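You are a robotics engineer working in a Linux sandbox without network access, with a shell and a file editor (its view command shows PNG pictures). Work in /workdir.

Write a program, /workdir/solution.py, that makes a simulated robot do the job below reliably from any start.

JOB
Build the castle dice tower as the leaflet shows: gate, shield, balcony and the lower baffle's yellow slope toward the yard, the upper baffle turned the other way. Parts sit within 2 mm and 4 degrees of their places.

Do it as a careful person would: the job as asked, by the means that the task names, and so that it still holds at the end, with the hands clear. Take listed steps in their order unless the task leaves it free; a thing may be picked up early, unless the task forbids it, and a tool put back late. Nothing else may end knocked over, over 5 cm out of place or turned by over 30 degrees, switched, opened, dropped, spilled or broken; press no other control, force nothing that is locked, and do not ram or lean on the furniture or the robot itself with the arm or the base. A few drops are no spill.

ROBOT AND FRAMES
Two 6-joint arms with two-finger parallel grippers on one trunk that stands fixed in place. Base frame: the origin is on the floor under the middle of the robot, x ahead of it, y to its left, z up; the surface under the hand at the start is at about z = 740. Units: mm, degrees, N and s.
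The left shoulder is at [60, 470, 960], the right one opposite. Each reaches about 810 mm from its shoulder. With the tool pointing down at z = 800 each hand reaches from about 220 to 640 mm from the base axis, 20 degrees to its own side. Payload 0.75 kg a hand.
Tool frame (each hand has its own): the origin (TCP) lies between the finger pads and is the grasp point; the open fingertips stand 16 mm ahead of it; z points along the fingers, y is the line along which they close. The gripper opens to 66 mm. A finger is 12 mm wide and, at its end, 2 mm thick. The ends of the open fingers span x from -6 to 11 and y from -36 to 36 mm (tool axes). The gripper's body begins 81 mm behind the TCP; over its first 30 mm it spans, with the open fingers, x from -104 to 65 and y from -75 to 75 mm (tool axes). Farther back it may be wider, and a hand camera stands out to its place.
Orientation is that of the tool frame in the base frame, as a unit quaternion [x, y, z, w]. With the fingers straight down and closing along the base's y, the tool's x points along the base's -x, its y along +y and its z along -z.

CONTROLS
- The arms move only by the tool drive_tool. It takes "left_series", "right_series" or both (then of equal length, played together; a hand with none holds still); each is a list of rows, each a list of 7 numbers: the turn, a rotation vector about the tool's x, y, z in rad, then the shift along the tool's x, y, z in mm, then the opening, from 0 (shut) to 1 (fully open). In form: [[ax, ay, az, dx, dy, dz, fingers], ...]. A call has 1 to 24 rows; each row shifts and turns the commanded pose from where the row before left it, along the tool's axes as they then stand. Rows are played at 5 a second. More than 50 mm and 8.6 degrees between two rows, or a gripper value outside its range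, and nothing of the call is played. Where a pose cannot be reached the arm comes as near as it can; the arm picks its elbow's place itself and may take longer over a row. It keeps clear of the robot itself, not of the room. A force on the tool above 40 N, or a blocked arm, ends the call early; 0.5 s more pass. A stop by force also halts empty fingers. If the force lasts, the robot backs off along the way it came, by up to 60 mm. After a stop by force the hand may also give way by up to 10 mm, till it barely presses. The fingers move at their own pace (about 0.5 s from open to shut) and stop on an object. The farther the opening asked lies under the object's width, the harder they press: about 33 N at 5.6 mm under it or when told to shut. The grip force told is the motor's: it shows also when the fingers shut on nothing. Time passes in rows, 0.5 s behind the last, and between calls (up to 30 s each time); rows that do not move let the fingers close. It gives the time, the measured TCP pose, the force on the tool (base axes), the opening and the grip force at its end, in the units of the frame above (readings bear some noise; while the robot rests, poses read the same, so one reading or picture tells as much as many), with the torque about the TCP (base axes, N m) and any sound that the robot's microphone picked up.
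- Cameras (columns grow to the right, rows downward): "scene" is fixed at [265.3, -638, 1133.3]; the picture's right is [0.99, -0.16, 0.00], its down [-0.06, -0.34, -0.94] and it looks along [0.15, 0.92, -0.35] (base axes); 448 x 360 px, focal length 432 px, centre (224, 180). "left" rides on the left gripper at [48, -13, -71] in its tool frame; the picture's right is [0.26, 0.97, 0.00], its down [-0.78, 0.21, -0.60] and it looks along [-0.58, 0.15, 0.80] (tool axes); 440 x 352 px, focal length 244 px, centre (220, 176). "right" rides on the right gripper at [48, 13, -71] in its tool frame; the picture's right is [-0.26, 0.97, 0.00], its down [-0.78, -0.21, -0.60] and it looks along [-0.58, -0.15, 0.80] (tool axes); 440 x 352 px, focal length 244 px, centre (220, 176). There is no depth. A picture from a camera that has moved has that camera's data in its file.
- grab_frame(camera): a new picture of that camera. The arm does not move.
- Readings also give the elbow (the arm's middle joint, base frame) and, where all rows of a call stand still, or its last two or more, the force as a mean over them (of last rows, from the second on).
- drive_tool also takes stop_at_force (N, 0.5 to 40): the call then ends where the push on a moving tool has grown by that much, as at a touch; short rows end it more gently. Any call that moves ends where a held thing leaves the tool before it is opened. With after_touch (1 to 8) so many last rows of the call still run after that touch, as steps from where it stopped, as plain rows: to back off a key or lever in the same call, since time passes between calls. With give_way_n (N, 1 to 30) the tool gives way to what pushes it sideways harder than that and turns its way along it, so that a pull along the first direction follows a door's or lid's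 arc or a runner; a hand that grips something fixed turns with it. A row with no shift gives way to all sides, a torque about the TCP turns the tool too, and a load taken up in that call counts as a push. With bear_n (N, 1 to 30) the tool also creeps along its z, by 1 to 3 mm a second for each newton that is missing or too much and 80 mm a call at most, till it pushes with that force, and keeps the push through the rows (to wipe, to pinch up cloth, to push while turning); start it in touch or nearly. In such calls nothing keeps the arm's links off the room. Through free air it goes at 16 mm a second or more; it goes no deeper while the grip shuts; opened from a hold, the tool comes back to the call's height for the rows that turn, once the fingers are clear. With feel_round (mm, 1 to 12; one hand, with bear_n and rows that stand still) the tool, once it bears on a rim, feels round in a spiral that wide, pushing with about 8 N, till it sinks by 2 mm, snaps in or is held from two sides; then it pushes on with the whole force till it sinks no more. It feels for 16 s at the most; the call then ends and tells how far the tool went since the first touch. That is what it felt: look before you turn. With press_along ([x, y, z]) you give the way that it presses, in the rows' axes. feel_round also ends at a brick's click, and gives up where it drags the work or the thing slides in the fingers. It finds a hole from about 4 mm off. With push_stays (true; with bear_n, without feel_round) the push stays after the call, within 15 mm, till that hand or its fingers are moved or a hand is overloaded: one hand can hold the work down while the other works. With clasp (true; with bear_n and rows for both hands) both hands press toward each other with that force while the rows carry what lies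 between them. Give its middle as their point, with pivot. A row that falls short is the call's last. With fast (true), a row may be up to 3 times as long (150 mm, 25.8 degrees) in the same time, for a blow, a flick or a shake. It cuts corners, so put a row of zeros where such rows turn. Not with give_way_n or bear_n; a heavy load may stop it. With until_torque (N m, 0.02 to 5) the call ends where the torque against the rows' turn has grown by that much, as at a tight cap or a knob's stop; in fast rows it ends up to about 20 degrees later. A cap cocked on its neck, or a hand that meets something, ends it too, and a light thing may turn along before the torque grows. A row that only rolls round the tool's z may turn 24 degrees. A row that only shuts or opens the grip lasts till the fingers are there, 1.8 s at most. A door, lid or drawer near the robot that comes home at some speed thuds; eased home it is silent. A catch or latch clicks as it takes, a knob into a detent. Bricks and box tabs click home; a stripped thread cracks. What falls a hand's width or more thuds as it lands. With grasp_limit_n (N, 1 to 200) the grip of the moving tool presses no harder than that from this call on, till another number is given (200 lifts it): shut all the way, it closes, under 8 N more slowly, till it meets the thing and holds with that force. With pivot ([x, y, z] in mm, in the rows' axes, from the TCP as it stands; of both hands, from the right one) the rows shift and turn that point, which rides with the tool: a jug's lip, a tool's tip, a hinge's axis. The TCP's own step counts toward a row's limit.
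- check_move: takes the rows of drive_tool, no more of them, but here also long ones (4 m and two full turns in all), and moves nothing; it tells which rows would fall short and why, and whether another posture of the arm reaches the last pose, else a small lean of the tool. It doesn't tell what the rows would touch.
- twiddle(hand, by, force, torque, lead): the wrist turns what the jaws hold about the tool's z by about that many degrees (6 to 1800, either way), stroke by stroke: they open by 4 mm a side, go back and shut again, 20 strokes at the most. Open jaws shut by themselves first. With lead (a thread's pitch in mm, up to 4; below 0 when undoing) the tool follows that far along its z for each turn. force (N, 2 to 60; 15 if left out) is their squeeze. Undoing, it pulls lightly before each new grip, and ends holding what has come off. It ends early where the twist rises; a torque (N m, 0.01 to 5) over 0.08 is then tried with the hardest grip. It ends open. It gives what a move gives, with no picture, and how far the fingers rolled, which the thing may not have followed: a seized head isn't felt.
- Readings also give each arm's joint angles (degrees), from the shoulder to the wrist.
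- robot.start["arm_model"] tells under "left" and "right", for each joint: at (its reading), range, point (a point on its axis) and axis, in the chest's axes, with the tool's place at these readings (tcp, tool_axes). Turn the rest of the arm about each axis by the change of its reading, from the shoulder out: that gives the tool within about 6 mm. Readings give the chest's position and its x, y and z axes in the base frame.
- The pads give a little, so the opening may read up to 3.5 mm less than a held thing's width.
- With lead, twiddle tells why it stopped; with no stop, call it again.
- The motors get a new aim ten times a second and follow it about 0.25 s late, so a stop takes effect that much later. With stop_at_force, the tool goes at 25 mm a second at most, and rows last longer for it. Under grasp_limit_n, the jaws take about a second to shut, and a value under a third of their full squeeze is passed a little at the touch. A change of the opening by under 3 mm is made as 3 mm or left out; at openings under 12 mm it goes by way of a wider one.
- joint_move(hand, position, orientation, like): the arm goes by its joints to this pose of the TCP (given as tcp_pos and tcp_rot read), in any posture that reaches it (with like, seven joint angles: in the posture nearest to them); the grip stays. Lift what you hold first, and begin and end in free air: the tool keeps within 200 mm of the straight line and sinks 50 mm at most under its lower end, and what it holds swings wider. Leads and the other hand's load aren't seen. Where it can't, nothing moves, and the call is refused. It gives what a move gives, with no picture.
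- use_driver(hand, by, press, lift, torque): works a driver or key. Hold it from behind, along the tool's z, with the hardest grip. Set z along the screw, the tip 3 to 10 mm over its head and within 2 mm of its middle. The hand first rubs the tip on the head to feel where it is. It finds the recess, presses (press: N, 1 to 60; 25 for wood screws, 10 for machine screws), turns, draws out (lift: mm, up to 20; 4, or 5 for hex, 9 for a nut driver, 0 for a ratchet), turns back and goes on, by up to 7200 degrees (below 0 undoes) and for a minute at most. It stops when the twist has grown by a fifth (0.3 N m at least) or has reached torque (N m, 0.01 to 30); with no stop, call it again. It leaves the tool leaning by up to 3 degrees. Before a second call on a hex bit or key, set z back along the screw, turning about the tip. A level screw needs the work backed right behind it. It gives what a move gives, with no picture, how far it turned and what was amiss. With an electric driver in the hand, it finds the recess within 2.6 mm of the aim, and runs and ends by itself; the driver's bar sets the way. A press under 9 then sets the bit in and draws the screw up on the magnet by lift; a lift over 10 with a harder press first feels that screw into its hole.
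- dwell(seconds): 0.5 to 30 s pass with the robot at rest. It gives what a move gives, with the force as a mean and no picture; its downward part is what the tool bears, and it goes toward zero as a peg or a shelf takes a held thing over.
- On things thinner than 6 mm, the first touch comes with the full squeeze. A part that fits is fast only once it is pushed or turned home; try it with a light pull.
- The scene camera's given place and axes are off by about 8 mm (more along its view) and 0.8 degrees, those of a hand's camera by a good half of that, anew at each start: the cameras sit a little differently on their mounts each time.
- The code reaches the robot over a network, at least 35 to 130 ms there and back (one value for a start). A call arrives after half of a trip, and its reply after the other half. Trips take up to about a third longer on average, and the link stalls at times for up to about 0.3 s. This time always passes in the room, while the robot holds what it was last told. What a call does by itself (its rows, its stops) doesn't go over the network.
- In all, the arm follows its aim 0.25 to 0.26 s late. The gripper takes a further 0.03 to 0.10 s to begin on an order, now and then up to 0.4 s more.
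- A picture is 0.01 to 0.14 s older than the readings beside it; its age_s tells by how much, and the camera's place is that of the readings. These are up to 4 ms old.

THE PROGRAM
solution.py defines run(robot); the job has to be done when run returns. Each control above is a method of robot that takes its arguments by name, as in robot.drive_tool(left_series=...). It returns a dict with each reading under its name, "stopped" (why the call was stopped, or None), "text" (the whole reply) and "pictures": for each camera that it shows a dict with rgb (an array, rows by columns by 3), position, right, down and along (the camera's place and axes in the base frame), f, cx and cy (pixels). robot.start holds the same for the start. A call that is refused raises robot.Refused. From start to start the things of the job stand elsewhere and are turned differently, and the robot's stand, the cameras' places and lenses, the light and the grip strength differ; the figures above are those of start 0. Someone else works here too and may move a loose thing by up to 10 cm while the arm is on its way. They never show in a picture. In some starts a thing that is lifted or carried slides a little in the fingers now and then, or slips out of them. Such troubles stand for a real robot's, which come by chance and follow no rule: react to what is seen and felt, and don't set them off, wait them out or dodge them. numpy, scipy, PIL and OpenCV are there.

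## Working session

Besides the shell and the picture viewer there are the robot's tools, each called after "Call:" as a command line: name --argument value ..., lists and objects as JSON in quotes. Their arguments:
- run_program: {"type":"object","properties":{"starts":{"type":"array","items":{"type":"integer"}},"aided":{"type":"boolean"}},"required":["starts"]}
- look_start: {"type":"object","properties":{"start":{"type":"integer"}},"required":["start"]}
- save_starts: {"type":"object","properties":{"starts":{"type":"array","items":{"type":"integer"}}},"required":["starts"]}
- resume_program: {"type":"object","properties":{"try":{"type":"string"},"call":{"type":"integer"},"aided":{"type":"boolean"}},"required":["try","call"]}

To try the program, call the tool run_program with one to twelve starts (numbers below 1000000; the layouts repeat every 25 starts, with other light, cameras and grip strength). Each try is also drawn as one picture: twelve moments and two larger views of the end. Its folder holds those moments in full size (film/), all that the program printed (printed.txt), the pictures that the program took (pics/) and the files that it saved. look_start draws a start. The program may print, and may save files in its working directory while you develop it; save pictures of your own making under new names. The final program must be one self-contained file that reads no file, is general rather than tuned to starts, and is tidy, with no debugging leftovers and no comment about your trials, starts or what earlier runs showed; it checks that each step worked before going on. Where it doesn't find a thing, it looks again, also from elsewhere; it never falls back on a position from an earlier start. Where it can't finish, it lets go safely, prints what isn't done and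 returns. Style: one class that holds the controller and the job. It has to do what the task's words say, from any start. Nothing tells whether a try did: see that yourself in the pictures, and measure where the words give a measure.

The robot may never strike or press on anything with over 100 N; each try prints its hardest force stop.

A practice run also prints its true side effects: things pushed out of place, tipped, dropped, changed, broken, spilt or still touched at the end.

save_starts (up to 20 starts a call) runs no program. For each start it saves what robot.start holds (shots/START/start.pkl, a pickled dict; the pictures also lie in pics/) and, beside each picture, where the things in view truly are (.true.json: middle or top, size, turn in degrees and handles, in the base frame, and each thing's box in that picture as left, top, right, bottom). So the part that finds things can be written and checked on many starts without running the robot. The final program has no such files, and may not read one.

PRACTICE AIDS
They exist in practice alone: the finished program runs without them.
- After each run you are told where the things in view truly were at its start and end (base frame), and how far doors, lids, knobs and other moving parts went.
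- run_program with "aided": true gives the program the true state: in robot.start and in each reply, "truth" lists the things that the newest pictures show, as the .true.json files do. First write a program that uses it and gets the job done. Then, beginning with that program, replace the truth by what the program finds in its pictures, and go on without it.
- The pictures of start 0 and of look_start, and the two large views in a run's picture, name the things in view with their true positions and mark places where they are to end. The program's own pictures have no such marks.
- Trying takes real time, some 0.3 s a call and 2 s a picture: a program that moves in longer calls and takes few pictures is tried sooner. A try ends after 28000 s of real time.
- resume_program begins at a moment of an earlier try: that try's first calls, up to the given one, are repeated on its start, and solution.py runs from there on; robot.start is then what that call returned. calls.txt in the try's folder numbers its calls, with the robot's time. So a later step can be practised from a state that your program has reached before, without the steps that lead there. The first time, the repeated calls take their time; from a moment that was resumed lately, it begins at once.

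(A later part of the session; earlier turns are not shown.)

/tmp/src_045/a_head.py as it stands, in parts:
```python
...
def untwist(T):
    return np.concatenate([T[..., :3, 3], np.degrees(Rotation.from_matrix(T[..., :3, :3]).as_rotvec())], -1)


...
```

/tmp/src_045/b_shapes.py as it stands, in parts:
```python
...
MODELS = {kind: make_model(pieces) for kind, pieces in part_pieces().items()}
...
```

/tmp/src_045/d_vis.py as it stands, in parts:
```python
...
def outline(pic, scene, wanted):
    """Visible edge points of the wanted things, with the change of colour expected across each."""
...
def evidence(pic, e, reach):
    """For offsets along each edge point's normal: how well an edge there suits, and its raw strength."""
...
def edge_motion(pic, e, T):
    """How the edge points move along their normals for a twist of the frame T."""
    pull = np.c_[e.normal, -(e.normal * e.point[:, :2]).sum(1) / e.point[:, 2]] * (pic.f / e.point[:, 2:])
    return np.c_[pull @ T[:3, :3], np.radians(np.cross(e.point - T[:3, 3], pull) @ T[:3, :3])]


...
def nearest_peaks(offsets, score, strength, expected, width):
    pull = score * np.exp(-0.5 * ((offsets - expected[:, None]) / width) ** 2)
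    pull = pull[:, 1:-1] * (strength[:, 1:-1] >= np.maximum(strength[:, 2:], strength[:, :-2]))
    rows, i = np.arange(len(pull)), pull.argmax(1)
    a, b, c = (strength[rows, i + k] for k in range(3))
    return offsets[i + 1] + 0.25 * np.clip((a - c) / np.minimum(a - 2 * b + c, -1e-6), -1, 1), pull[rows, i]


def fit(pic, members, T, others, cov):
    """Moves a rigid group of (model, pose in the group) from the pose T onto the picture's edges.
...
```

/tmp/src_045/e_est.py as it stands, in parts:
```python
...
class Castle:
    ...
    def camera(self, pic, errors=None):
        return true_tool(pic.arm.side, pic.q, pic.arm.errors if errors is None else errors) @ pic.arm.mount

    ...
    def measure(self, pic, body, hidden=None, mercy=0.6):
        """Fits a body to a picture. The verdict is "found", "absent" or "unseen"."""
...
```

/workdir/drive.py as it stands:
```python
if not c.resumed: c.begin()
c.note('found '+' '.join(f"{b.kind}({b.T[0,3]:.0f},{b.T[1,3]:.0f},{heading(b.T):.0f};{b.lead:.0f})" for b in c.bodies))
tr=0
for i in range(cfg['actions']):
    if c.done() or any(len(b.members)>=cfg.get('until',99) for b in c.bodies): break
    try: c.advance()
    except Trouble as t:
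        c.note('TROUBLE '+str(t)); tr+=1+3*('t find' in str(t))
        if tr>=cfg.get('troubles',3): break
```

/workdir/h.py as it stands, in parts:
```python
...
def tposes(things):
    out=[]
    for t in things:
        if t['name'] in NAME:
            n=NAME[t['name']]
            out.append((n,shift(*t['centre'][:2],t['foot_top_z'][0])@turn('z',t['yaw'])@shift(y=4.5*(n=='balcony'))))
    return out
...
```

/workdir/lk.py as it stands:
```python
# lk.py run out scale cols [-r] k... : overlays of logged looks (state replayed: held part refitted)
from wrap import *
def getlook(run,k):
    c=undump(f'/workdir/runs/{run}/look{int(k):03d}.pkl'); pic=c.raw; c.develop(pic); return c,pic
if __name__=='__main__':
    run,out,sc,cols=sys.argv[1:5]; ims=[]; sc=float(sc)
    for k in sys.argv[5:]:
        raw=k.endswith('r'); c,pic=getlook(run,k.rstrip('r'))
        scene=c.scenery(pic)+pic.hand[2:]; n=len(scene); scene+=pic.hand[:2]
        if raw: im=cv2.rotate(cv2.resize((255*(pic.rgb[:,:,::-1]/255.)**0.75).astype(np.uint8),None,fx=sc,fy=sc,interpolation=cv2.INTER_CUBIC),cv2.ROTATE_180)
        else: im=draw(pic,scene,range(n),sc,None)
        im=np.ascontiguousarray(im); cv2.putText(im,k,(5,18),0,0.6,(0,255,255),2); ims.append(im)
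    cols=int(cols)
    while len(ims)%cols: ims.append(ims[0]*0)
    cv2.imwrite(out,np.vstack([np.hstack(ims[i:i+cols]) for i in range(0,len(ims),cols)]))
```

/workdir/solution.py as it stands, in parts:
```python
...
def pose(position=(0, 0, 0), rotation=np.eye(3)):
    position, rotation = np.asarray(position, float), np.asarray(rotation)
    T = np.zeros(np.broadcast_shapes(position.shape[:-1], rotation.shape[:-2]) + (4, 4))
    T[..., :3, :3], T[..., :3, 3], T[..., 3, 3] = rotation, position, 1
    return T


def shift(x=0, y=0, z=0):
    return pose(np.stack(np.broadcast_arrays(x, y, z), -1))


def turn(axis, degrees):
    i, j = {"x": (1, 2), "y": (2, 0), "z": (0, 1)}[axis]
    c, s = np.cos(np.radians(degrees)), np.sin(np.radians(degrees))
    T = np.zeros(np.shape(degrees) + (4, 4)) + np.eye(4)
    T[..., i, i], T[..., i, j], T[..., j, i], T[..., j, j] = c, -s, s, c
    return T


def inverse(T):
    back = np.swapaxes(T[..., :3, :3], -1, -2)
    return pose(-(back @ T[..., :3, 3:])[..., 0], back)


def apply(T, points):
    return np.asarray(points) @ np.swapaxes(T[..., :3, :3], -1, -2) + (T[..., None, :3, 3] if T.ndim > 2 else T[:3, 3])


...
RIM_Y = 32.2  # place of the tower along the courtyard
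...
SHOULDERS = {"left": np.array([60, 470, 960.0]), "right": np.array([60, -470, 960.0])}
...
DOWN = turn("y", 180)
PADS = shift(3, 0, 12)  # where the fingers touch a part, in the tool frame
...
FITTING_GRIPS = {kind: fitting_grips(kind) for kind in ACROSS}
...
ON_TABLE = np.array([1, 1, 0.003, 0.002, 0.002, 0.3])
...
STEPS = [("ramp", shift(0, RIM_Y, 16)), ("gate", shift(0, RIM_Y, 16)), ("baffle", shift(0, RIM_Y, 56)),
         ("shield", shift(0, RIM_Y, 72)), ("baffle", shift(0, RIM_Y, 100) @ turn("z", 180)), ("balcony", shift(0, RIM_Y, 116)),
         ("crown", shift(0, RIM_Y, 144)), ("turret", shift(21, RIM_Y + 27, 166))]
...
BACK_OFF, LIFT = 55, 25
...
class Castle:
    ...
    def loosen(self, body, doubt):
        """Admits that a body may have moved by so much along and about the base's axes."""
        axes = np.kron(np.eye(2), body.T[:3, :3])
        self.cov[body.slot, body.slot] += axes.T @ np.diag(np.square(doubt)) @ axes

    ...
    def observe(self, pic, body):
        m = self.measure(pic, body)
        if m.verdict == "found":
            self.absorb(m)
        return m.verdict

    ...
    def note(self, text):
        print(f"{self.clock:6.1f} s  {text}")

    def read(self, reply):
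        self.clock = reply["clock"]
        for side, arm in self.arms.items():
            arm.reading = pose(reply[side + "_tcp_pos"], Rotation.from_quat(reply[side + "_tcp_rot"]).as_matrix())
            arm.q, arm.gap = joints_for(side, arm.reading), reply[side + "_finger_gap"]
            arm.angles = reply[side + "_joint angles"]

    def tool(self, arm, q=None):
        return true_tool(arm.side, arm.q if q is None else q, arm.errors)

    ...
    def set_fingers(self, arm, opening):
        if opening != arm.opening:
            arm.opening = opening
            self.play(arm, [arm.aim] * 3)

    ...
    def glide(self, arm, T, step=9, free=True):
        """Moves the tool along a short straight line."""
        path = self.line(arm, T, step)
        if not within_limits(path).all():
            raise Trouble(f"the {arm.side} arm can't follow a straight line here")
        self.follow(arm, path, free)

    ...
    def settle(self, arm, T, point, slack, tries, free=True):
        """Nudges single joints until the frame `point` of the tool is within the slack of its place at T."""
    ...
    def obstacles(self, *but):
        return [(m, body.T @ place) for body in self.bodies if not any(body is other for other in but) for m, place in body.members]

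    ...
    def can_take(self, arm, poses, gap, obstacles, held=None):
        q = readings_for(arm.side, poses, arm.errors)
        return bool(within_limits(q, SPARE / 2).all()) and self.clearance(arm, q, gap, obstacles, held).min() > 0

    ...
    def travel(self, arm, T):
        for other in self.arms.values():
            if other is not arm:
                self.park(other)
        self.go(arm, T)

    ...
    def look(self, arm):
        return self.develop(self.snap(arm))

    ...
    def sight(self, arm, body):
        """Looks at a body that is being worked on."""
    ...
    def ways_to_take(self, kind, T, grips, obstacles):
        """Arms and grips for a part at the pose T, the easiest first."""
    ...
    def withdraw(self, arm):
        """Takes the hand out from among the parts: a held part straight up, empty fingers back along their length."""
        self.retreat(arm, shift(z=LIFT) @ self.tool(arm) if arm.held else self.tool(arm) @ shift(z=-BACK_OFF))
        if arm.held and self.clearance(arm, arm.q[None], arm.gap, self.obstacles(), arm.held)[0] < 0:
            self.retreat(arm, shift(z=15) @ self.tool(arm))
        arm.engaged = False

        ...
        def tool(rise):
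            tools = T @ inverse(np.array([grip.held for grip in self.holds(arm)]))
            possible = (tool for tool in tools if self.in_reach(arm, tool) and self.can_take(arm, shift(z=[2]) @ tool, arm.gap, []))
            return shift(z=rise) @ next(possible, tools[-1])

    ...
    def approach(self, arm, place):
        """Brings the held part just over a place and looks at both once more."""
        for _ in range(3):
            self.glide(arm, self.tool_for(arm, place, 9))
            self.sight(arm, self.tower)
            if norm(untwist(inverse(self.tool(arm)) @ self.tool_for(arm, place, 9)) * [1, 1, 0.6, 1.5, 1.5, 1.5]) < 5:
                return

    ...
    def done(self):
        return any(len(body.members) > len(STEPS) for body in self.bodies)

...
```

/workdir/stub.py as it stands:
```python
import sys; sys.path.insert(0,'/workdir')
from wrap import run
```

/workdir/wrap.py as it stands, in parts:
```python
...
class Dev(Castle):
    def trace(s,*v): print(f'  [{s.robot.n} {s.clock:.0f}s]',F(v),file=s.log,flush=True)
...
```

```bash
cd /workdir && cp drive.py drive_std.py && cat > drive_lean.py <<'E'
exec(open('/workdir/drive_std.py').read())
POSES=[(30,20,170,45),(30,30,150,40),(60,45,130,30),(80,60,125,25)]
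def views():
    for arm in sorted(c.arms.values(),key=lambda a:a.parked):
        for h,lean,dist,swing in POSES:
            T=pose(apply(c.tower.T,[0,RIM_Y,h]))@turn('z',-swing*np.sign(SHOULDERS[arm.side][1]))@DOWN@turn('y',-lean)@shift(z=-dist)
            if c.can_take(arm,T@shift(z=np.array([0,10])),66,c.obstacles()):
                try:
                    c.set_fingers(arm,66); c.travel(arm,T); c.observe(c.look(arm),c.tower); c.trace('SIDE',c.k,cycle,arm.side,lean)
                except Trouble as t: c.note('TROUBLE '+str(t))
def shove(d):
    tower=c.tower; place=STEPS[-2][1]
    arm,grip=next(c.ways_to_take('crown',tower.T@place,FITTING_GRIPS['crown'],[]))
    c.set_fingers(arm,66); c.travel(arm,tower.T@place@grip.approach@shift(z=-BACK_OFF)); c.sight(arm,tower); arm.engaged=True
    c.glide(arm,tower.T@place@grip.approach@shift(z=-25)); c.settle(arm,tower.T@place@grip.approach@shift(z=-25),np.eye(4),np.array([1.5,1.2,2.5,1.5,1.5,1.5]),3)
    c.glide(arm,tower.T@place@grip.approach); c.loosen(tower,ON_TABLE*1.5); c.sight(arm,tower)
    c.settle(arm,tower.T@place@shift(x=d[0])@grip.approach,PADS,np.array([3,0.4,2.5,1.5,1.5,0.4]),6)
    c.set_fingers(arm,0); c.trace('gap',arm.gap); c.observe(c.look(arm),tower)
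    T=pose(tower.T[:3,:3]@[0,d[1],0.7])@c.tool(arm)
    c.settle(arm,T,PADS,np.array([0.4,0.4,1,1,1,0.5]),5,False); c.observe(c.look(arm),tower)
    c.set_fingers(arm,66); c.withdraw(arm)
def off():
    ks=dict(tposes(c.robot.truth)); return (inverse(ks['yard'])@ks['crown'])[:2,3]-[0,32]
if c.done():
  for cycle in range(cfg.get('cycles',3)):
    views(); o=off(); c.note(f'TRUE {o}')
    if cycle<cfg.get('cycles',3)-1:
        want=np.random.uniform(-1.5,1.5,2)*(cycle%2==0); c.note(f'WANT {want}'); shove(want-o)
E
cp drive_lean.py drive.py; cp stub.py solution.py; echo '{"actions":70,"troubles":10,"resume":"/workdir/runs/044_start250/ck0286.pkl","repeat":0,"cycles":3}' > cfg.json; tail -2 runs/044_start250/calls.txt
```

```text
285 524.8 s drive_tool
286 524.9 s grab_frame
```

Call:
resume_program --try "044_start250" --call 286 --aided true

```text
start 250: the program ran to its end; ended at 662 s after 87 calls; force stops 0; side effects: none; picture: runs/046_start250/film.png
truly, at the start (base frame, mm): castle courtyard middle [342.0, 100.0, 754.0], turned 135.0 degrees; beige ramp middle [249.0, 256.0, 755.0], turned 52.0 degrees; gate storey middle [396.0, 261.0, 762.0], turned 37.0 degrees; baffle floor middle [483.0, 280.0, 750.0], turned 2.0 degrees; shield storey middle [535.0, -51.0, 756.0], turned 153.0 degrees; baffle floor middle [574.0, 348.0, 750.0], turned 16.0 degrees; balcony storey middle [377.0, -77.0, 756.0], turned -26.0 degrees; battlements middle [560.0, 172.0, 755.0], turned 74.0 degrees; red roofed turret middle [537.0, 104.0, 758.0], turned -86.0 degrees
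truly, at the end (base frame, mm): castle courtyard middle [314.0, 26.0, 754.0], turned 130.0 degrees; gate storey middle [290.0, 6.0, 778.0], turned 130.0 degrees; baffle floor middle [290.0, 6.0, 806.0], turned 130.0 degrees; shield storey middle [290.0, 6.0, 828.0], turned 130.0 degrees; baffle floor middle [289.0, 6.0, 850.0], turned -50.0 degrees; balcony storey middle [293.0, 9.0, 872.0], turned 130.0 degrees; battlements middle [289.0, 6.0, 899.0], turned 130.0 degrees; red roofed turret middle [255.0, 6.0, 924.0], turned -99.0 degrees
calls 373 real 147 members [9]
```

```bash
cd /workdir && grep -v "look[0-9]*$" runs/046_start250/log.txt | cut -c1-170; ks=$(grep SIDE runs/046_start250/log.txt | awk '$5==0{print $4"r"}'); python lk.py 046_start250 /tmp/a.png 1 4 $ks
```

```text
[286 525s 1r] found yard(316,26,129;inf)
  [289 530s]      yard found 0.54 0.95 4546 [-1.83  1.12 -0.48  0.23  0.41 -0.03]
  [289 530s] SIDE 71 0 left 20
  [291 533s]      yard found 0.55 0.94 4903 [-1.68  0.71 -0.03  0.15  0.51 -0.18]
  [291 533s] SIDE 72 0 left 30
  [293 535s]      yard found 0.55 0.95 4231 [-1.16  0.54 -0.88  0.14  0.31 -0.03]
  [293 535s] SIDE 73 0 left 45
  [295 537s]      yard found 0.49 0.97 3625 [-0.92  0.97 -0.96  0.17  0.14 -0.24]
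  [295 537s] SIDE 74 0 left 60
  [298 547s]      yard found 0.45 0.96 3269 [-0.1   0.49 -0.69  0.32  0.4   0.21]
  [298 547s] SIDE 75 0 right 20
  [300 549s]      yard found 0.46 0.97 3407 [ 0.17  0.98 -0.42  0.29  0.14  0.11]
  [300 549s] SIDE 76 0 right 30
  [302 551s]      yard found 0.48 0.96 3490 [-1.17  1.84 -1.5   0.42  0.4   0.  ]
  [302 551s] SIDE 77 0 right 45
  [304 554s]      yard found 0.52 0.97 2808 [-1.21  0.68 -0.89  0.16  0.27 -0.09]
  [304 554s] SIDE 78 0 right 60
[304 554s 29r] TRUE [ 2.28 -1.28]
[304 554s 29r] WANT [-0.62 -1.27]
  [308 561s]      yard found 0.42 0.88 3207 [-0.8   0.69 -0.92  0.03  0.35  0.06]
  [310 565s]   settle 1 [ 1.03 -0.79  1.78  0.26  0.48 -0.09] > [-0.98 -0.24  0.49  0.1  -0.07  0.02] 0.71
  [312 567s]      yard found 0.37 0.9 3793 [-0.54  0.06 -0.3  -0.11  0.04 -0.02]
  [317 576s]   settle 5 [ 0.18  3.38  2.12 -0.05  0.29 -0.18] > [-1.67 -0.29  0.91  0.34 -0.42 -0.04] 1.04
  [318 577s] gap 57.1
  [319 577s]      yard found 0.34 0.86 3727 [-2.36  0.17  0.07  0.01  0.13 -0.17]
  [319 577s]   settle 0 [0.  0.  0.7 0.  0.  0. ] > [0.  0.  0.7 0.  0.  0. ] 0.7
  [320 577s]      yard found 0.34 0.87 3720 [-1.25 -0.13 -0.08 -0.06  0.04 -0.16]
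  [325 586s]      yard found 0.47 0.96 3276 [ 0.24  0.63 -0.77  0.25 -0.52  0.27]
  [325 586s] SIDE 83 1 right 20
  [327 588s]      yard found 0.48 0.97 3401 [ 1.65  0.41 -0.14  0.25 -0.66  0.47]
  [327 588s] SIDE 84 1 right 30
  [329 590s]      yard found 0.49 0.96 3526 [ 1.54  0.3  -0.51  0.15 -0.49  0.37]
  [329 590s] SIDE 85 1 right 45
  [331 593s]      yard found 0.54 0.97 2791 [ 1.37 -0.23 -0.24  0.07 -0.41  0.28]
  [331 593s] SIDE 86 1 right 60
  [334 602s]      yard found 0.56 0.94 4670 [ 0.79  0.8  -0.23  0.2  -0.36  0.19]
  [334 602s] SIDE 87 1 left 20
  [336 604s]      yard found 0.56 0.94 4794 [ 1.01  0.41 -0.27  0.14 -0.37  0.22]
  [336 604s] SIDE 88 1 left 30
  [338 606s]      yard found 0.56 0.95 4248 [ 0.51  0.89 -0.3   0.14 -0.24  0.1 ]
  [338 606s] SIDE 89 1 left 45
  [340 609s]      yard found 0.53 0.97 3652 [ 1.18  0.14 -1.01  0.07 -0.31  0.22]
  [340 609s] SIDE 90 1 left 60
[340 609s 81r] TRUE [-1.3  -0.88]
[340 609s 81r] WANT [-0. -0.]
  [343 618s]      yard found 0.4 0.9 3124 [ 0.74  1.1  -0.77  0.22 -0.6   0.09]
  [345 622s]   settle 1 [ 0.23 -1.78  2.61  0.02  0.19  0.16] > [ 0.03  0.01  1.53 -0.15 -0.   -0.09] 0.62
  [347 624s]      yard found 0.36 0.9 3757 [ 0.63 -0.66 -0.15 -0.19 -0.44 -0.08]
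  [348 626s]   settle 1 [-1.26  0.31  0.89  0.01 -0.05 -0.19] > [-0.33 -0.01  0.96  0.19  0.13  0.06] 0.46
  [349 627s] gap 57.1
  [350 627s]      yard found 0.35 0.89 3770 [ 2.45 -0.38 -0.27 -0.14 -0.23  0.18]
  [352 631s]   settle 2 [-0.88  0.    0.7   0.    0.    0.  ] > [ 0.13  0.17  0.82 -0.23  0.28  0.1 ] 1.06
  [353 631s]      yard found 0.37 0.89 3709 [ 1.31  0.54  0.18 -0.16 -0.1  -0.06]
  [358 639s]      yard found 0.48 0.96 3258 [ 0.78 -0.44 -0.57 -0.05  0.09  0.11]
  [358 639s] SIDE 95 2 right 20
  [360 641s]      yard found 0.49 0.97 3436 [ 1.02 -0.06 -0.16  0.01  0.02  0.15]
  [360 641s] SIDE 96 2 right 30
  [362 643s]      yard found 0.51 0.97 3591 [-0.55  0.81 -0.76  0.14  0.29 -0.08]
  [362 643s] SIDE 97 2 right 45
  [364 646s]      yard found 0.55 0.97 2818 [ 0.31 -0.5   0.31 -0.15  0.14  0.04]
  [364 646s] SIDE 98 2 right 60
  [367 655s]      yard found 0.55 0.94 4694 [-0.18 -0.09 -0.26 -0.11  0.17  0.08]
  [367 655s] SIDE 99 2 left 20
  [369 657s]      yard found 0.56 0.94 4805 [ 0.1   0.   -0.07  0.03  0.02  0.08]
  [369 657s] SIDE 100 2 left 30
  [371 660s]      yard found 0.57 0.95 4269 [ 0.29  0.12 -0.66  0.05 -0.06  0.05]
  [371 660s] SIDE 101 2 left 45
  [373 662s]      yard found 0.53 0.97 3618 [-0.1  -0.06 -0.57  0.05  0.08  0.02]
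  [373 662s] SIDE 102 2 left 60
[373 662s 147r] TRUE [0.75 0.01]
[373 662s 147r] end
```

View /tmp/a.png

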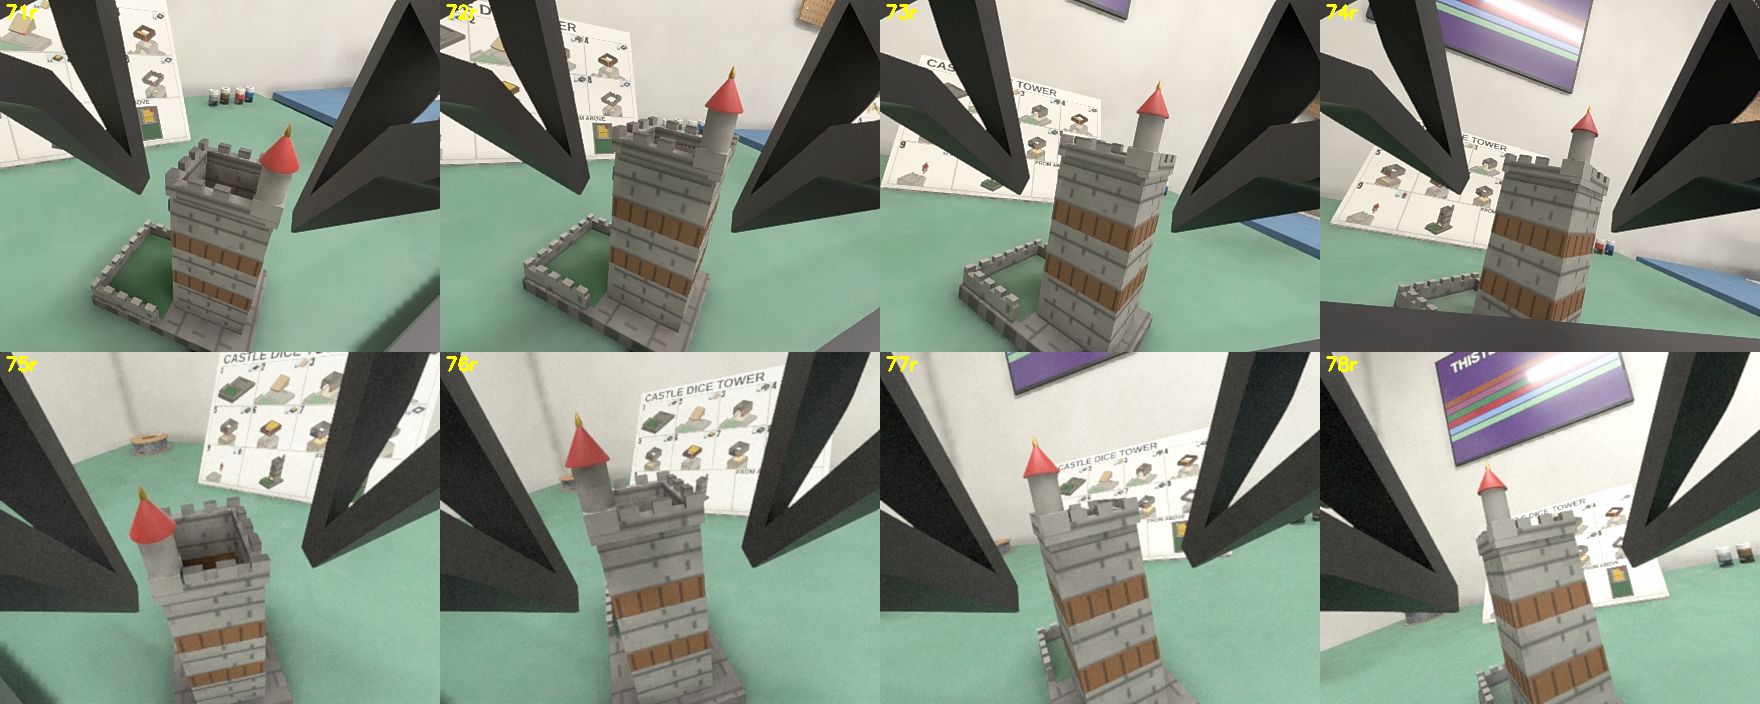

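```bash
cd /workdir && cat > t87.py <<'E'
from lk import *
import re
def equations(c,pic,W=20,tilt=0.1):
    """normal equations for the offsets of members 2.. (x,y,yaw each) from one picture"""
    tw=c.tower; m=c.measure(pic,tw)
    if m.verdict!='found': return None
    T0=inverse(c.camera(pic))@tw.T; T=m.fit.T; n=len(tw.members)
    e=outline(pic,[(MODELS['yard'],T)]+[(MODELS[k],T@p) for k,p in STEPS]+pic.hand,[0,*range(2,n)])
    AX=shift(y=RIM_Y); mo=edge_motion(pic,e,T@AX); ev=evidence(pic,e,5)
    A=np.c_[mo,np.hstack([mo[:,[0,1,5]]*(e.thing>=k)[:,None] for k in range(2,n)])]
    mean=np.r_[untwist(inverse(T@AX)@T0@AX),np.zeros(21)]
    prior=np.diag(np.r_[2,2,2,tilt,tilt,1,np.full(21,0.35)]**-2.); d=np.zeros(27)
    for width in (1.5,1.2,0.9,0.7):
        at,found=nearest_peaks(*ev,A@d,width); w=A.T*(found*e.weight/W)
        d=np.linalg.solve(w@A+prior,w@at+prior@mean)
    return d[6:].reshape(7,3).cumsum(0), np.linalg.inv(w@A+prior)[6:,6:],d
def sides(run):
    L=open(f'runs/{run}/log.txt').read(); return [(int(k),int(cy),s,int(l)) for k,cy,s,l in re.findall(r'SIDE (\d+) (\d+) (\w+) (\d+)',L)]
if __name__=='__main__':
  run=sys.argv[1]
  for k,cy,s,l in sides(run):
    c,pic=getlook(run,k); ks=dict(tposes(c.truth)); t=(inverse(ks['yard'])@ks['crown'])[:2,3]-[0,32]
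    print(cy,s,l,t,*[equations(c,pic,20,tl)[0][5] for tl in(0.1,1)],equations(c,pic)[0][6])
E
python t87.py 046_start250; sed -i 's/^POSES=.*/POSES=[(30,10,190,50),(30,20,170,45),(30,30,150,40),(50,42,130,35)]/' drive_lean.py; cp drive_lean.py drive.py; echo '{"actions":70,"troubles":10,"resume":"","repeat":0,"cycles":3}' > cfg.json
```

```text
0 left 20 [ 2.28 -1.28] [ 0.6  -0.47 -0.28] [ 0.36 -0.37 -0.28] [ 0.72 -0.51 -0.35]
0 left 30 [ 2.28 -1.28] [ 0.63 -0.55 -0.16] [ 0.39 -0.53 -0.18] [ 0.7  -0.66 -0.24]
0 left 45 [ 2.28 -1.28] [ 0.35 -0.68 -0.11] [ 0.27 -0.56 -0.07] [ 0.4  -0.82 -0.19]
0 left 60 [ 2.28 -1.28] [ 0.33 -0.65  0.01] [ 0.33 -0.47  0.1 ] [ 0.39 -0.77 -0.06]
0 right 20 [ 2.28 -1.28] [ 1.01 -0.34 -0.01] [ 0.21 -0.2   0.02] [ 1.33 -0.22 -0.12]
0 right 30 [ 2.28 -1.28] [ 0.51 -0.5   0.07] [ 0.16 -0.43  0.1 ] [ 0.87 -0.41 -0.07]
0 right 45 [ 2.28 -1.28] [ 1.01 -0.76 -0.22] [ 0.26 -0.27 -0.1 ] [ 1.31 -0.82 -0.38]
0 right 60 [ 2.28 -1.28] [ 0.69 -0.53 -0.21] [ 0.49 -0.39 -0.16] [ 0.93 -0.63 -0.36]
1 right 20 [-1.3  -0.88] [-1.2  -0.24  0.03] [-0.56 -0.12  0.  ] [-1.11 -0.22  0.  ]
1 right 30 [-1.3  -0.88] [-1.46 -0.34  0.03] [-0.8  -0.43 -0.03] [-1.28 -0.28 -0.03]
1 right 45 [-1.3  -0.88] [-1.05 -0.19 -0.42] [-0.61 -0.28 -0.46] [-0.91 -0.23 -0.51]
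1 right 60 [-1.3  -0.88] [-0.59 -0.05 -0.45] [-0.34 -0.13 -0.49] [-0.46 -0.12 -0.54]
1 left 20 [-1.3  -0.88] [-0.91 -0.35 -0.57] [-0.52 -0.25 -0.59] [-0.76 -0.46 -0.68]
1 left 30 [-1.3  -0.88] [-1.05 -0.26 -0.45] [-0.6  -0.39 -0.42] [-0.99 -0.43 -0.55]
1 left 45 [-1.3  -0.88] [-0.74 -0.28 -0.44] [-0.43 -0.32 -0.45] [-0.71 -0.44 -0.51]
1 left 60 [-1.3  -0.88] [-0.54 -0.09 -0.43] [-0.32 -0.09 -0.41] [-0.51 -0.24 -0.5 ]
2 right 20 [0.75 0.01] [ 0.39  0.56 -0.2 ] [ 0.13  0.39 -0.19] [ 0.6   0.58 -0.3 ]
2 right 30 [0.75 0.01] [ 0.17  0.07 -0.07] [ 0.05 -0.13 -0.06] [ 0.52  0.15 -0.21]
2 right 45 [0.75 0.01] [ 0.63 -0.08 -0.41] [ 0.07  0.08 -0.36] [ 0.93 -0.14 -0.58]
2 right 60 [0.75 0.01] [ 0.36  0.12 -0.36] [ 0.18 -0.09 -0.41] [ 0.6   0.05 -0.5 ]
2 left 20 [0.75 0.01] [ 0.29  0.37 -0.38] [ 0.17 -0.03 -0.37] [ 0.45  0.34 -0.46]
2 left 30 [0.75 0.01] [-0.06  0.15 -0.42] [ 0.1   0.06 -0.42] [ 0.02 -0.06 -0.53]
2 left 45 [0.75 0.01] [-0.21  0.01 -0.39] [-0.07  0.03 -0.39] [-0.14 -0.17 -0.49]
2 left 60 [0.75 0.01] [ 0.14  0.01 -0.39] [ 0.09  0.09 -0.36] [ 0.24 -0.14 -0.49]
```

Call:
run_program --starts '[37,38,39,40,41,42,43,44,45,46,47,48]' --aided true

```text
start 37: the program ran to its end; ended at 746 s after 444 calls; force stops 0; side effects: none; picture: runs/047_start37/film.png
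truly, at the start (base frame, mm): castle courtyard middle [444.0, 3.0, 754.0], turned -95.0 degrees; beige ramp middle [550.0, 105.0, 755.0], turned -156.0 degrees; gate storey middle [372.0, 190.0, 762.0], turned 18.0 degrees; baffle floor middle [505.0, 203.0, 750.0], turned 40.0 degrees; shield storey middle [431.0, -99.0, 756.0], turned 106.0 degrees; baffle floor middle [521.0, 343.0, 750.0], turned 166.0 degrees; balcony storey middle [484.0, -225.0, 756.0], turned 55.0 degrees; battlements middle [536.0, -119.0, 755.0], turned 21.0 degrees; red roofed turret middle [317.0, -167.0, 758.0], turned -11.0 degrees
truly, at the end (base frame, mm): castle courtyard middle [289.0, -27.0, 754.0], turned -9.0 degrees; gate storey middle [294.0, 5.0, 778.0], turned -9.0 degrees; baffle floor middle [295.0, 5.0, 806.0], turned -9.0 degrees; shield storey middle [295.0, 5.0, 828.0], turned -8.0 degrees; baffle floor middle [295.0, 5.0, 850.0], turned 172.0 degrees; balcony storey middle [294.0, 0.0, 872.0], turned -8.0 degrees; battlements middle [295.0, 5.0, 899.0], turned -8.0 degrees; red roofed turret middle [320.0, 28.0, 924.0], turned -142.0 degrees
calls 444 real 1581 members [9]

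start 38: the program ran to its end; ended at 656 s after 387 calls; force stops 0; side effects: none; picture: runs/047_start38/film.png
truly, at the start (base frame, mm): castle courtyard middle [566.0, 66.0, 754.0], turned -1.0 degrees; beige ramp middle [521.0, 185.0, 755.0], turned -87.0 degrees; gate storey middle [384.0, 220.0, 762.0], turned -57.0 degrees; baffle floor middle [424.0, 462.0, 750.0], turned 10.0 degrees; shield storey middle [571.0, 263.0, 756.0], turned -177.0 degrees; baffle floor middle [401.0, 326.0, 750.0], turned 80.0 degrees; balcony storey middle [445.0, -181.0, 756.0], turned 127.0 degrees; battlements middle [432.0, 26.0, 755.0], turned 176.0 degrees; red roofed turret middle [311.0, 148.0, 758.0], turned 134.0 degrees; leaflet middle [779.0, 187.0, 873.0], turned -95.0 degrees
truly, at the end (base frame, mm): castle courtyard middle [320.0, -12.0, 754.0], turned 60.0 degrees; gate storey middle [292.0, 4.0, 778.0], turned 60.0 degrees; baffle floor middle [292.0, 4.0, 850.0], turned -121.0 degrees; shield storey middle [292.0, 4.0, 828.0], turned 59.0 degrees; baffle floor middle [292.0, 4.0, 806.0], turned 60.0 degrees; balcony storey middle [296.0, 2.0, 872.0], turned 59.0 degrees; battlements middle [292.0, 4.0, 899.0], turned 60.0 degrees; red roofed turret middle [280.0, 36.0, 924.0], turned 101.0 degrees
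calls 387 real 1237 members [9]

start 39: the program ran to its end; ended at 703 s after 409 calls; force stops 0; side effects: keep crown is still touched; picture: runs/047_start39/film.png
truly, at the start (base frame, mm): castle courtyard middle [499.0, 97.0, 754.0], turned -107.0 degrees; beige ramp middle [293.0, -71.0, 755.0], turned -34.0 degrees; gate storey middle [482.0, 396.0, 762.0], turned -146.0 degrees; baffle floor middle [512.0, 266.0, 750.0], turned 93.0 degrees; shield storey middle [314.0, 68.0, 756.0], turned -145.0 degrees; baffle floor middle [581.0, 448.0, 750.0], turned 40.0 degrees; balcony storey middle [325.0, 172.0, 756.0], turned 170.0 degrees; battlements middle [459.0, -88.0, 755.0], turned -22.0 degrees; red roofed turret middle [559.0, -49.0, 758.0], turned 51.0 degrees; leaflet middle [755.0, 214.0, 873.0], turned -93.0 degrees
truly, at the end (base frame, mm): castle courtyard middle [279.0, -29.0, 754.0], turned -9.0 degrees; beige ramp middle [284.0, 3.0, 771.0], turned -9.0 degrees; gate storey middle [284.0, 3.0, 778.0], turned -9.0 degrees; baffle floor middle [285.0, 3.0, 806.0], turned -9.0 degrees; shield storey middle [285.0, 3.0, 828.0], turned -9.0 degrees; baffle floor middle [285.0, 3.0, 850.0], turned 171.0 degrees; balcony storey middle [285.0, -1.0, 872.0], turned -9.0 degrees; battlements middle [196.0, 91.0, 775.0], turned 96.0 degrees; red roofed turret middle [205.0, -19.0, 750.0], turned 177.0 degrees
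calls 409 real 1391 members [9]

start 40: the program ran to its end; ended at 782 s after 479 calls; force stops 0; side effects: none; picture: runs/047_start40/film.png
truly, at the start (base frame, mm): castle courtyard middle [476.0, 36.0, 754.0], turned -92.0 degrees; beige ramp middle [297.0, 213.0, 755.0], turned -102.0 degrees; gate storey middle [420.0, 172.0, 762.0], turned 98.0 degrees; baffle floor middle [420.0, 299.0, 750.0], turned -90.0 degrees; shield storey middle [386.0, -83.0, 756.0], turned 159.0 degrees; baffle floor middle [506.0, 245.0, 750.0], turned 9.0 degrees; balcony storey middle [450.0, -216.0, 756.0], turned -162.0 degrees; battlements middle [510.0, -79.0, 755.0], turned 68.0 degrees; red roofed turret middle [617.0, -85.0, 758.0], turned -70.0 degrees
truly, at the end (base frame, mm): castle courtyard middle [285.0, -24.0, 754.0], turned -9.0 degrees; beige ramp middle [290.0, 7.0, 771.0], turned -9.0 degrees; gate storey middle [291.0, 8.0, 778.0], turned -9.0 degrees; baffle floor middle [292.0, 8.0, 850.0], turned 171.0 degrees; shield storey middle [291.0, 8.0, 828.0], turned -9.0 degrees; baffle floor middle [291.0, 8.0, 806.0], turned -9.0 degrees; balcony storey middle [291.0, 4.0, 872.0], turned -9.0 degrees; battlements middle [292.0, 8.0, 899.0], turned -9.0 degrees; red roofed turret middle [317.0, 31.0, 924.0], turned -12.0 degrees
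calls 479 real 1504 members [9]

start 41: the program ran to its end; ended at 691 s after 416 calls; force stops 0; side effects: none; picture: runs/047_start41/film.png
truly, at the start (base frame, mm): castle courtyard middle [469.0, 198.0, 754.0], turned 112.0 degrees; beige ramp middle [300.0, 220.0, 755.0], turned -6.0 degrees; gate storey middle [392.0, 358.0, 762.0], turned -46.0 degrees; baffle floor middle [481.0, 459.0, 750.0], turned -64.0 degrees; shield storey middle [486.0, 64.0, 756.0], turned 83.0 degrees; baffle floor middle [597.0, 425.0, 750.0], turned -143.0 degrees; balcony storey middle [493.0, -139.0, 756.0], turned 121.0 degrees; battlements middle [580.0, 92.0, 755.0], turned -82.0 degrees; red roofed turret middle [354.0, 91.0, 758.0], turned -174.0 degrees
truly, at the end (base frame, mm): castle courtyard middle [290.0, 34.0, 754.0], turned 170.0 degrees; gate storey middle [284.0, 3.0, 778.0], turned 170.0 degrees; baffle floor middle [284.0, 3.0, 806.0], turned 170.0 degrees; shield storey middle [284.0, 3.0, 828.0], turned 170.0 degrees; baffle floor middle [285.0, 3.0, 850.0], turned -10.0 degrees; balcony storey middle [286.0, 7.0, 872.0], turned 170.0 degrees; battlements middle [285.0, 2.0, 899.0], turned 170.0 degrees; red roofed turret middle [259.0, -20.0, 924.0], turned 116.0 degrees
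calls 416 real 1320 members [9]

start 42: the program ran to its end; ended at 734 s after 439 calls; force stops 0; side effects: none; picture: runs/047_start42/film.png
truly, at the start (base frame, mm): castle courtyard middle [528.0, -14.0, 754.0], turned -120.0 degrees; beige ramp middle [426.0, 183.0, 755.0], turned -41.0 degrees; gate storey middle [476.0, 323.0, 762.0], turned -63.0 degrees; baffle floor middle [582.0, 196.0, 750.0], turned 154.0 degrees; shield storey middle [457.0, -273.0, 756.0], turned 78.0 degrees; baffle floor middle [726.0, 290.0, 750.0], turned -5.0 degrees; balcony storey middle [315.0, -52.0, 756.0], turned -94.0 degrees; battlements middle [428.0, -169.0, 755.0], turned 151.0 degrees; red roofed turret middle [518.0, 120.0, 758.0], turned 172.0 degrees
truly, at the end (base frame, mm): castle courtyard middle [285.0, 28.0, 754.0], turned 179.0 degrees; beige ramp middle [285.0, -3.0, 771.0], turned 180.0 degrees; gate storey middle [284.0, -3.0, 778.0], turned 179.0 degrees; baffle floor middle [285.0, -4.0, 850.0], turned -1.0 degrees; shield storey middle [284.0, -4.0, 828.0], turned 179.0 degrees; baffle floor middle [284.0, -3.0, 806.0], turned 179.0 degrees; balcony storey middle [285.0, 0.0, 872.0], turned 179.0 degrees; battlements middle [285.0, -4.0, 899.0], turned 179.0 degrees; red roofed turret middle [263.0, -30.0, 924.0], turned 138.0 degrees
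calls 439 real 1363 members [9]

start 43: the program ran to its end; ended at 892 s after 518 calls; force stops 0; side effects: none; picture: runs/047_start43/film.png
truly, at the start (base frame, mm): castle courtyard middle [465.0, -70.0, 754.0], turned -104.0 degrees; beige ramp middle [586.0, 120.0, 755.0], turned -51.0 degrees; gate storey middle [394.0, 249.0, 762.0], turned 166.0 degrees; baffle floor middle [638.0, 27.0, 750.0], turned -21.0 degrees; shield storey middle [391.0, 45.0, 756.0], turned 176.0 degrees; baffle floor middle [561.0, 272.0, 750.0], turned -73.0 degrees; balcony storey middle [621.0, -134.0, 756.0], turned 66.0 degrees; battlements middle [455.0, -232.0, 755.0], turned -9.0 degrees; red roofed turret middle [689.0, -239.0, 758.0], turned -22.0 degrees
truly, at the end (base frame, mm): castle courtyard middle [285.0, 20.0, 754.0], turned -140.0 degrees; beige ramp middle [305.0, -4.0, 771.0], turned -140.0 degrees; gate storey middle [306.0, -5.0, 778.0], turned -140.0 degrees; baffle floor middle [306.0, -5.0, 806.0], turned -140.0 degrees; shield storey middle [306.0, -5.0, 828.0], turned -140.0 degrees; baffle floor middle [306.0, -5.0, 850.0], turned 40.0 degrees; balcony storey middle [303.0, -2.0, 872.0], turned -140.0 degrees; battlements middle [305.0, -5.0, 899.0], turned -140.0 degrees; red roofed turret middle [306.0, -39.0, 924.0], turned -135.0 degrees
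calls 518 real 1730 members [9]

start 44: the program ran to its end; ended at 658 s after 394 calls; force stops 0; side effects: none; picture: runs/047_start44/film.png
truly, at the start (base frame, mm): castle courtyard middle [558.0, 1.0, 754.0], turned 96.0 degrees; beige ramp middle [363.0, 151.0, 755.0], turned -9.0 degrees; gate storey middle [427.0, 285.0, 762.0], turned -161.0 degrees; baffle floor middle [535.0, 160.0, 750.0], turned -177.0 degrees; shield storey middle [472.0, -170.0, 756.0], turned -68.0 degrees; baffle floor middle [380.0, -11.0, 750.0], turned -120.0 degrees; balcony storey middle [455.0, -296.0, 756.0], turned 138.0 degrees; battlements middle [617.0, -204.0, 755.0], turned -77.0 degrees; red roofed turret middle [400.0, -123.0, 758.0], turned -163.0 degrees
truly, at the end (base frame, mm): castle courtyard middle [328.0, -7.0, 754.0], turned 80.0 degrees; gate storey middle [297.0, -1.0, 778.0], turned 80.0 degrees; baffle floor middle [296.0, 0.0, 850.0], turned -99.0 degrees; shield storey middle [296.0, -1.0, 828.0], turned 80.0 degrees; baffle floor middle [297.0, -1.0, 806.0], turned 80.0 degrees; balcony storey middle [301.0, -1.0, 872.0], turned 81.0 degrees; battlements middle [297.0, 0.0, 899.0], turned 81.0 degrees; red roofed turret middle [274.0, 25.0, 924.0], turned -51.0 degrees
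calls 394 real 1269 members [9]

start 45: the program ran to its end; ended at 711 s after 417 calls; force stops 0; side effects: none; picture: runs/047_start45/film.png
truly, at the start (base frame, mm): castle courtyard middle [429.0, 53.0, 754.0], turned -93.0 degrees; beige ramp middle [490.0, 185.0, 755.0], turned -111.0 degrees; gate storey middle [702.0, 323.0, 762.0], turned 59.0 degrees; baffle floor middle [600.0, 175.0, 750.0], turned -141.0 degrees; shield storey middle [469.0, -308.0, 756.0], turned -162.0 degrees; baffle floor middle [550.0, 320.0, 750.0], turned -59.0 degrees; balcony storey middle [435.0, -171.0, 756.0], turned -144.0 degrees; battlements middle [562.0, -9.0, 755.0], turned -85.0 degrees; red roofed turret middle [537.0, -134.0, 758.0], turned 167.0 degrees
truly, at the end (base frame, mm): castle courtyard middle [285.0, 28.0, 754.0], turned -171.0 degrees; beige ramp middle [290.0, -3.0, 771.0], turned -171.0 degrees; gate storey middle [291.0, -4.0, 778.0], turned -171.0 degrees; baffle floor middle [291.0, -4.0, 806.0], turned -171.0 degrees; shield storey middle [291.0, -3.0, 828.0], turned -171.0 degrees; baffle floor middle [290.0, -3.0, 850.0], turned 9.0 degrees; balcony storey middle [290.0, 1.0, 872.0], turned -171.0 degrees; battlements middle [291.0, -3.0, 899.0], turned -171.0 degrees; red roofed turret middle [274.0, -32.0, 924.0], turned -175.0 degrees
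calls 417 real 1408 members [9]

start 46: the program ran to its end; ended at 661 s after 400 calls; force stops 0; side effects: none; picture: runs/047_start46/film.png
truly, at the start (base frame, mm): castle courtyard middle [506.0, -38.0, 754.0], turned 25.0 degrees; beige ramp middle [365.0, 155.0, 755.0], turned -84.0 degrees; gate storey middle [607.0, 251.0, 762.0], turned 180.0 degrees; baffle floor middle [507.0, 229.0, 750.0], turned -146.0 degrees; shield storey middle [562.0, -366.0, 756.0], turned -123.0 degrees; baffle floor middle [407.0, 265.0, 750.0], turned -120.0 degrees; balcony storey middle [671.0, -257.0, 756.0], turned 91.0 degrees; battlements middle [554.0, -232.0, 755.0], turned -82.0 degrees; red roofed turret middle [382.0, -125.0, 758.0], turned -3.0 degrees; leaflet middle [774.0, 115.0, 873.0], turned -87.0 degrees
truly, at the end (base frame, mm): castle courtyard middle [328.0, -15.0, 754.0], turned 70.0 degrees; gate storey middle [298.0, -4.0, 778.0], turned 70.0 degrees; baffle floor middle [298.0, -3.0, 850.0], turned -110.0 degrees; shield storey middle [298.0, -4.0, 828.0], turned 70.0 degrees; baffle floor middle [298.0, -4.0, 806.0], turned 70.0 degrees; balcony storey middle [302.0, -5.0, 872.0], turned 70.0 degrees; battlements middle [298.0, -4.0, 899.0], turned 70.0 degrees; red roofed turret middle [280.0, 25.0, 924.0], turned 128.0 degrees
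calls 400 real 1313 members [9]

start 47: the program ran to its end; ended at 654 s after 385 calls; force stops 0; side effects: none; picture: runs/047_start47/film.png
truly, at the start (base frame, mm): castle courtyard middle [526.0, 5.0, 754.0], turned 92.0 degrees; beige ramp middle [525.0, 162.0, 755.0], turned 81.0 degrees; gate storey middle [608.0, 322.0, 762.0], turned 14.0 degrees; baffle floor middle [387.0, 358.0, 750.0], turned -55.0 degrees; shield storey middle [325.0, 191.0, 756.0], turned -50.0 degrees; baffle floor middle [595.0, 452.0, 750.0], turned 131.0 degrees; balcony storey middle [561.0, -112.0, 756.0], turned -15.0 degrees; battlements middle [276.0, 15.0, 755.0], turned 64.0 degrees; red roofed turret middle [587.0, -183.0, 758.0], turned 20.0 degrees
truly, at the end (base frame, mm): castle courtyard middle [332.0, 3.0, 754.0], turned 91.0 degrees; gate storey middle [300.0, 3.0, 778.0], turned 91.0 degrees; baffle floor middle [300.0, 3.0, 806.0], turned 91.0 degrees; shield storey middle [300.0, 3.0, 828.0], turned 91.0 degrees; baffle floor middle [300.0, 3.0, 850.0], turned -89.0 degrees; balcony storey middle [304.0, 3.0, 872.0], turned 91.0 degrees; battlements middle [299.0, 3.0, 899.0], turned 91.0 degrees; red roofed turret middle [273.0, 24.0, 924.0], turned 44.0 degrees
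calls 385 real 1282 members [9]

start 48: the program ran to its end; ended at 776 s after 470 calls; force stops 0; side effects: none; picture: runs/047_start48/film.png
truly, at the start (base frame, mm): castle courtyard middle [467.0, 213.0, 754.0], turned 7.0 degrees; beige ramp middle [388.0, 451.0, 755.0], turned -9.0 degrees; gate storey middle [602.0, 185.0, 762.0], turned 160.0 degrees; baffle floor middle [558.0, 369.0, 750.0], turned 128.0 degrees; shield storey middle [516.0, 79.0, 756.0], turned -113.0 degrees; baffle floor middle [238.0, 231.0, 750.0], turned -172.0 degrees; balcony storey middle [622.0, -95.0, 756.0], turned 31.0 degrees; battlements middle [387.0, -79.0, 755.0], turned -35.0 degrees; red roofed turret middle [327.0, 50.0, 758.0], turned 27.0 degrees
truly, at the end (base frame, mm): castle courtyard middle [298.0, -31.0, 754.0], turned 10.0 degrees; beige ramp middle [293.0, 0.0, 771.0], turned 10.0 degrees; gate storey middle [293.0, 0.0, 778.0], turned 10.0 degrees; baffle floor middle [293.0, 1.0, 850.0], turned -170.0 degrees; shield storey middle [293.0, 1.0, 828.0], turned 10.0 degrees; baffle floor middle [293.0, 0.0, 806.0], turned 10.0 degrees; balcony storey middle [294.0, -3.0, 872.0], turned 10.0 degrees; battlements middle [293.0, 1.0, 899.0], turned 10.0 degrees; red roofed turret middle [310.0, 31.0, 924.0], turned 169.0 degrees
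calls 470 real 1486 members [9]
```

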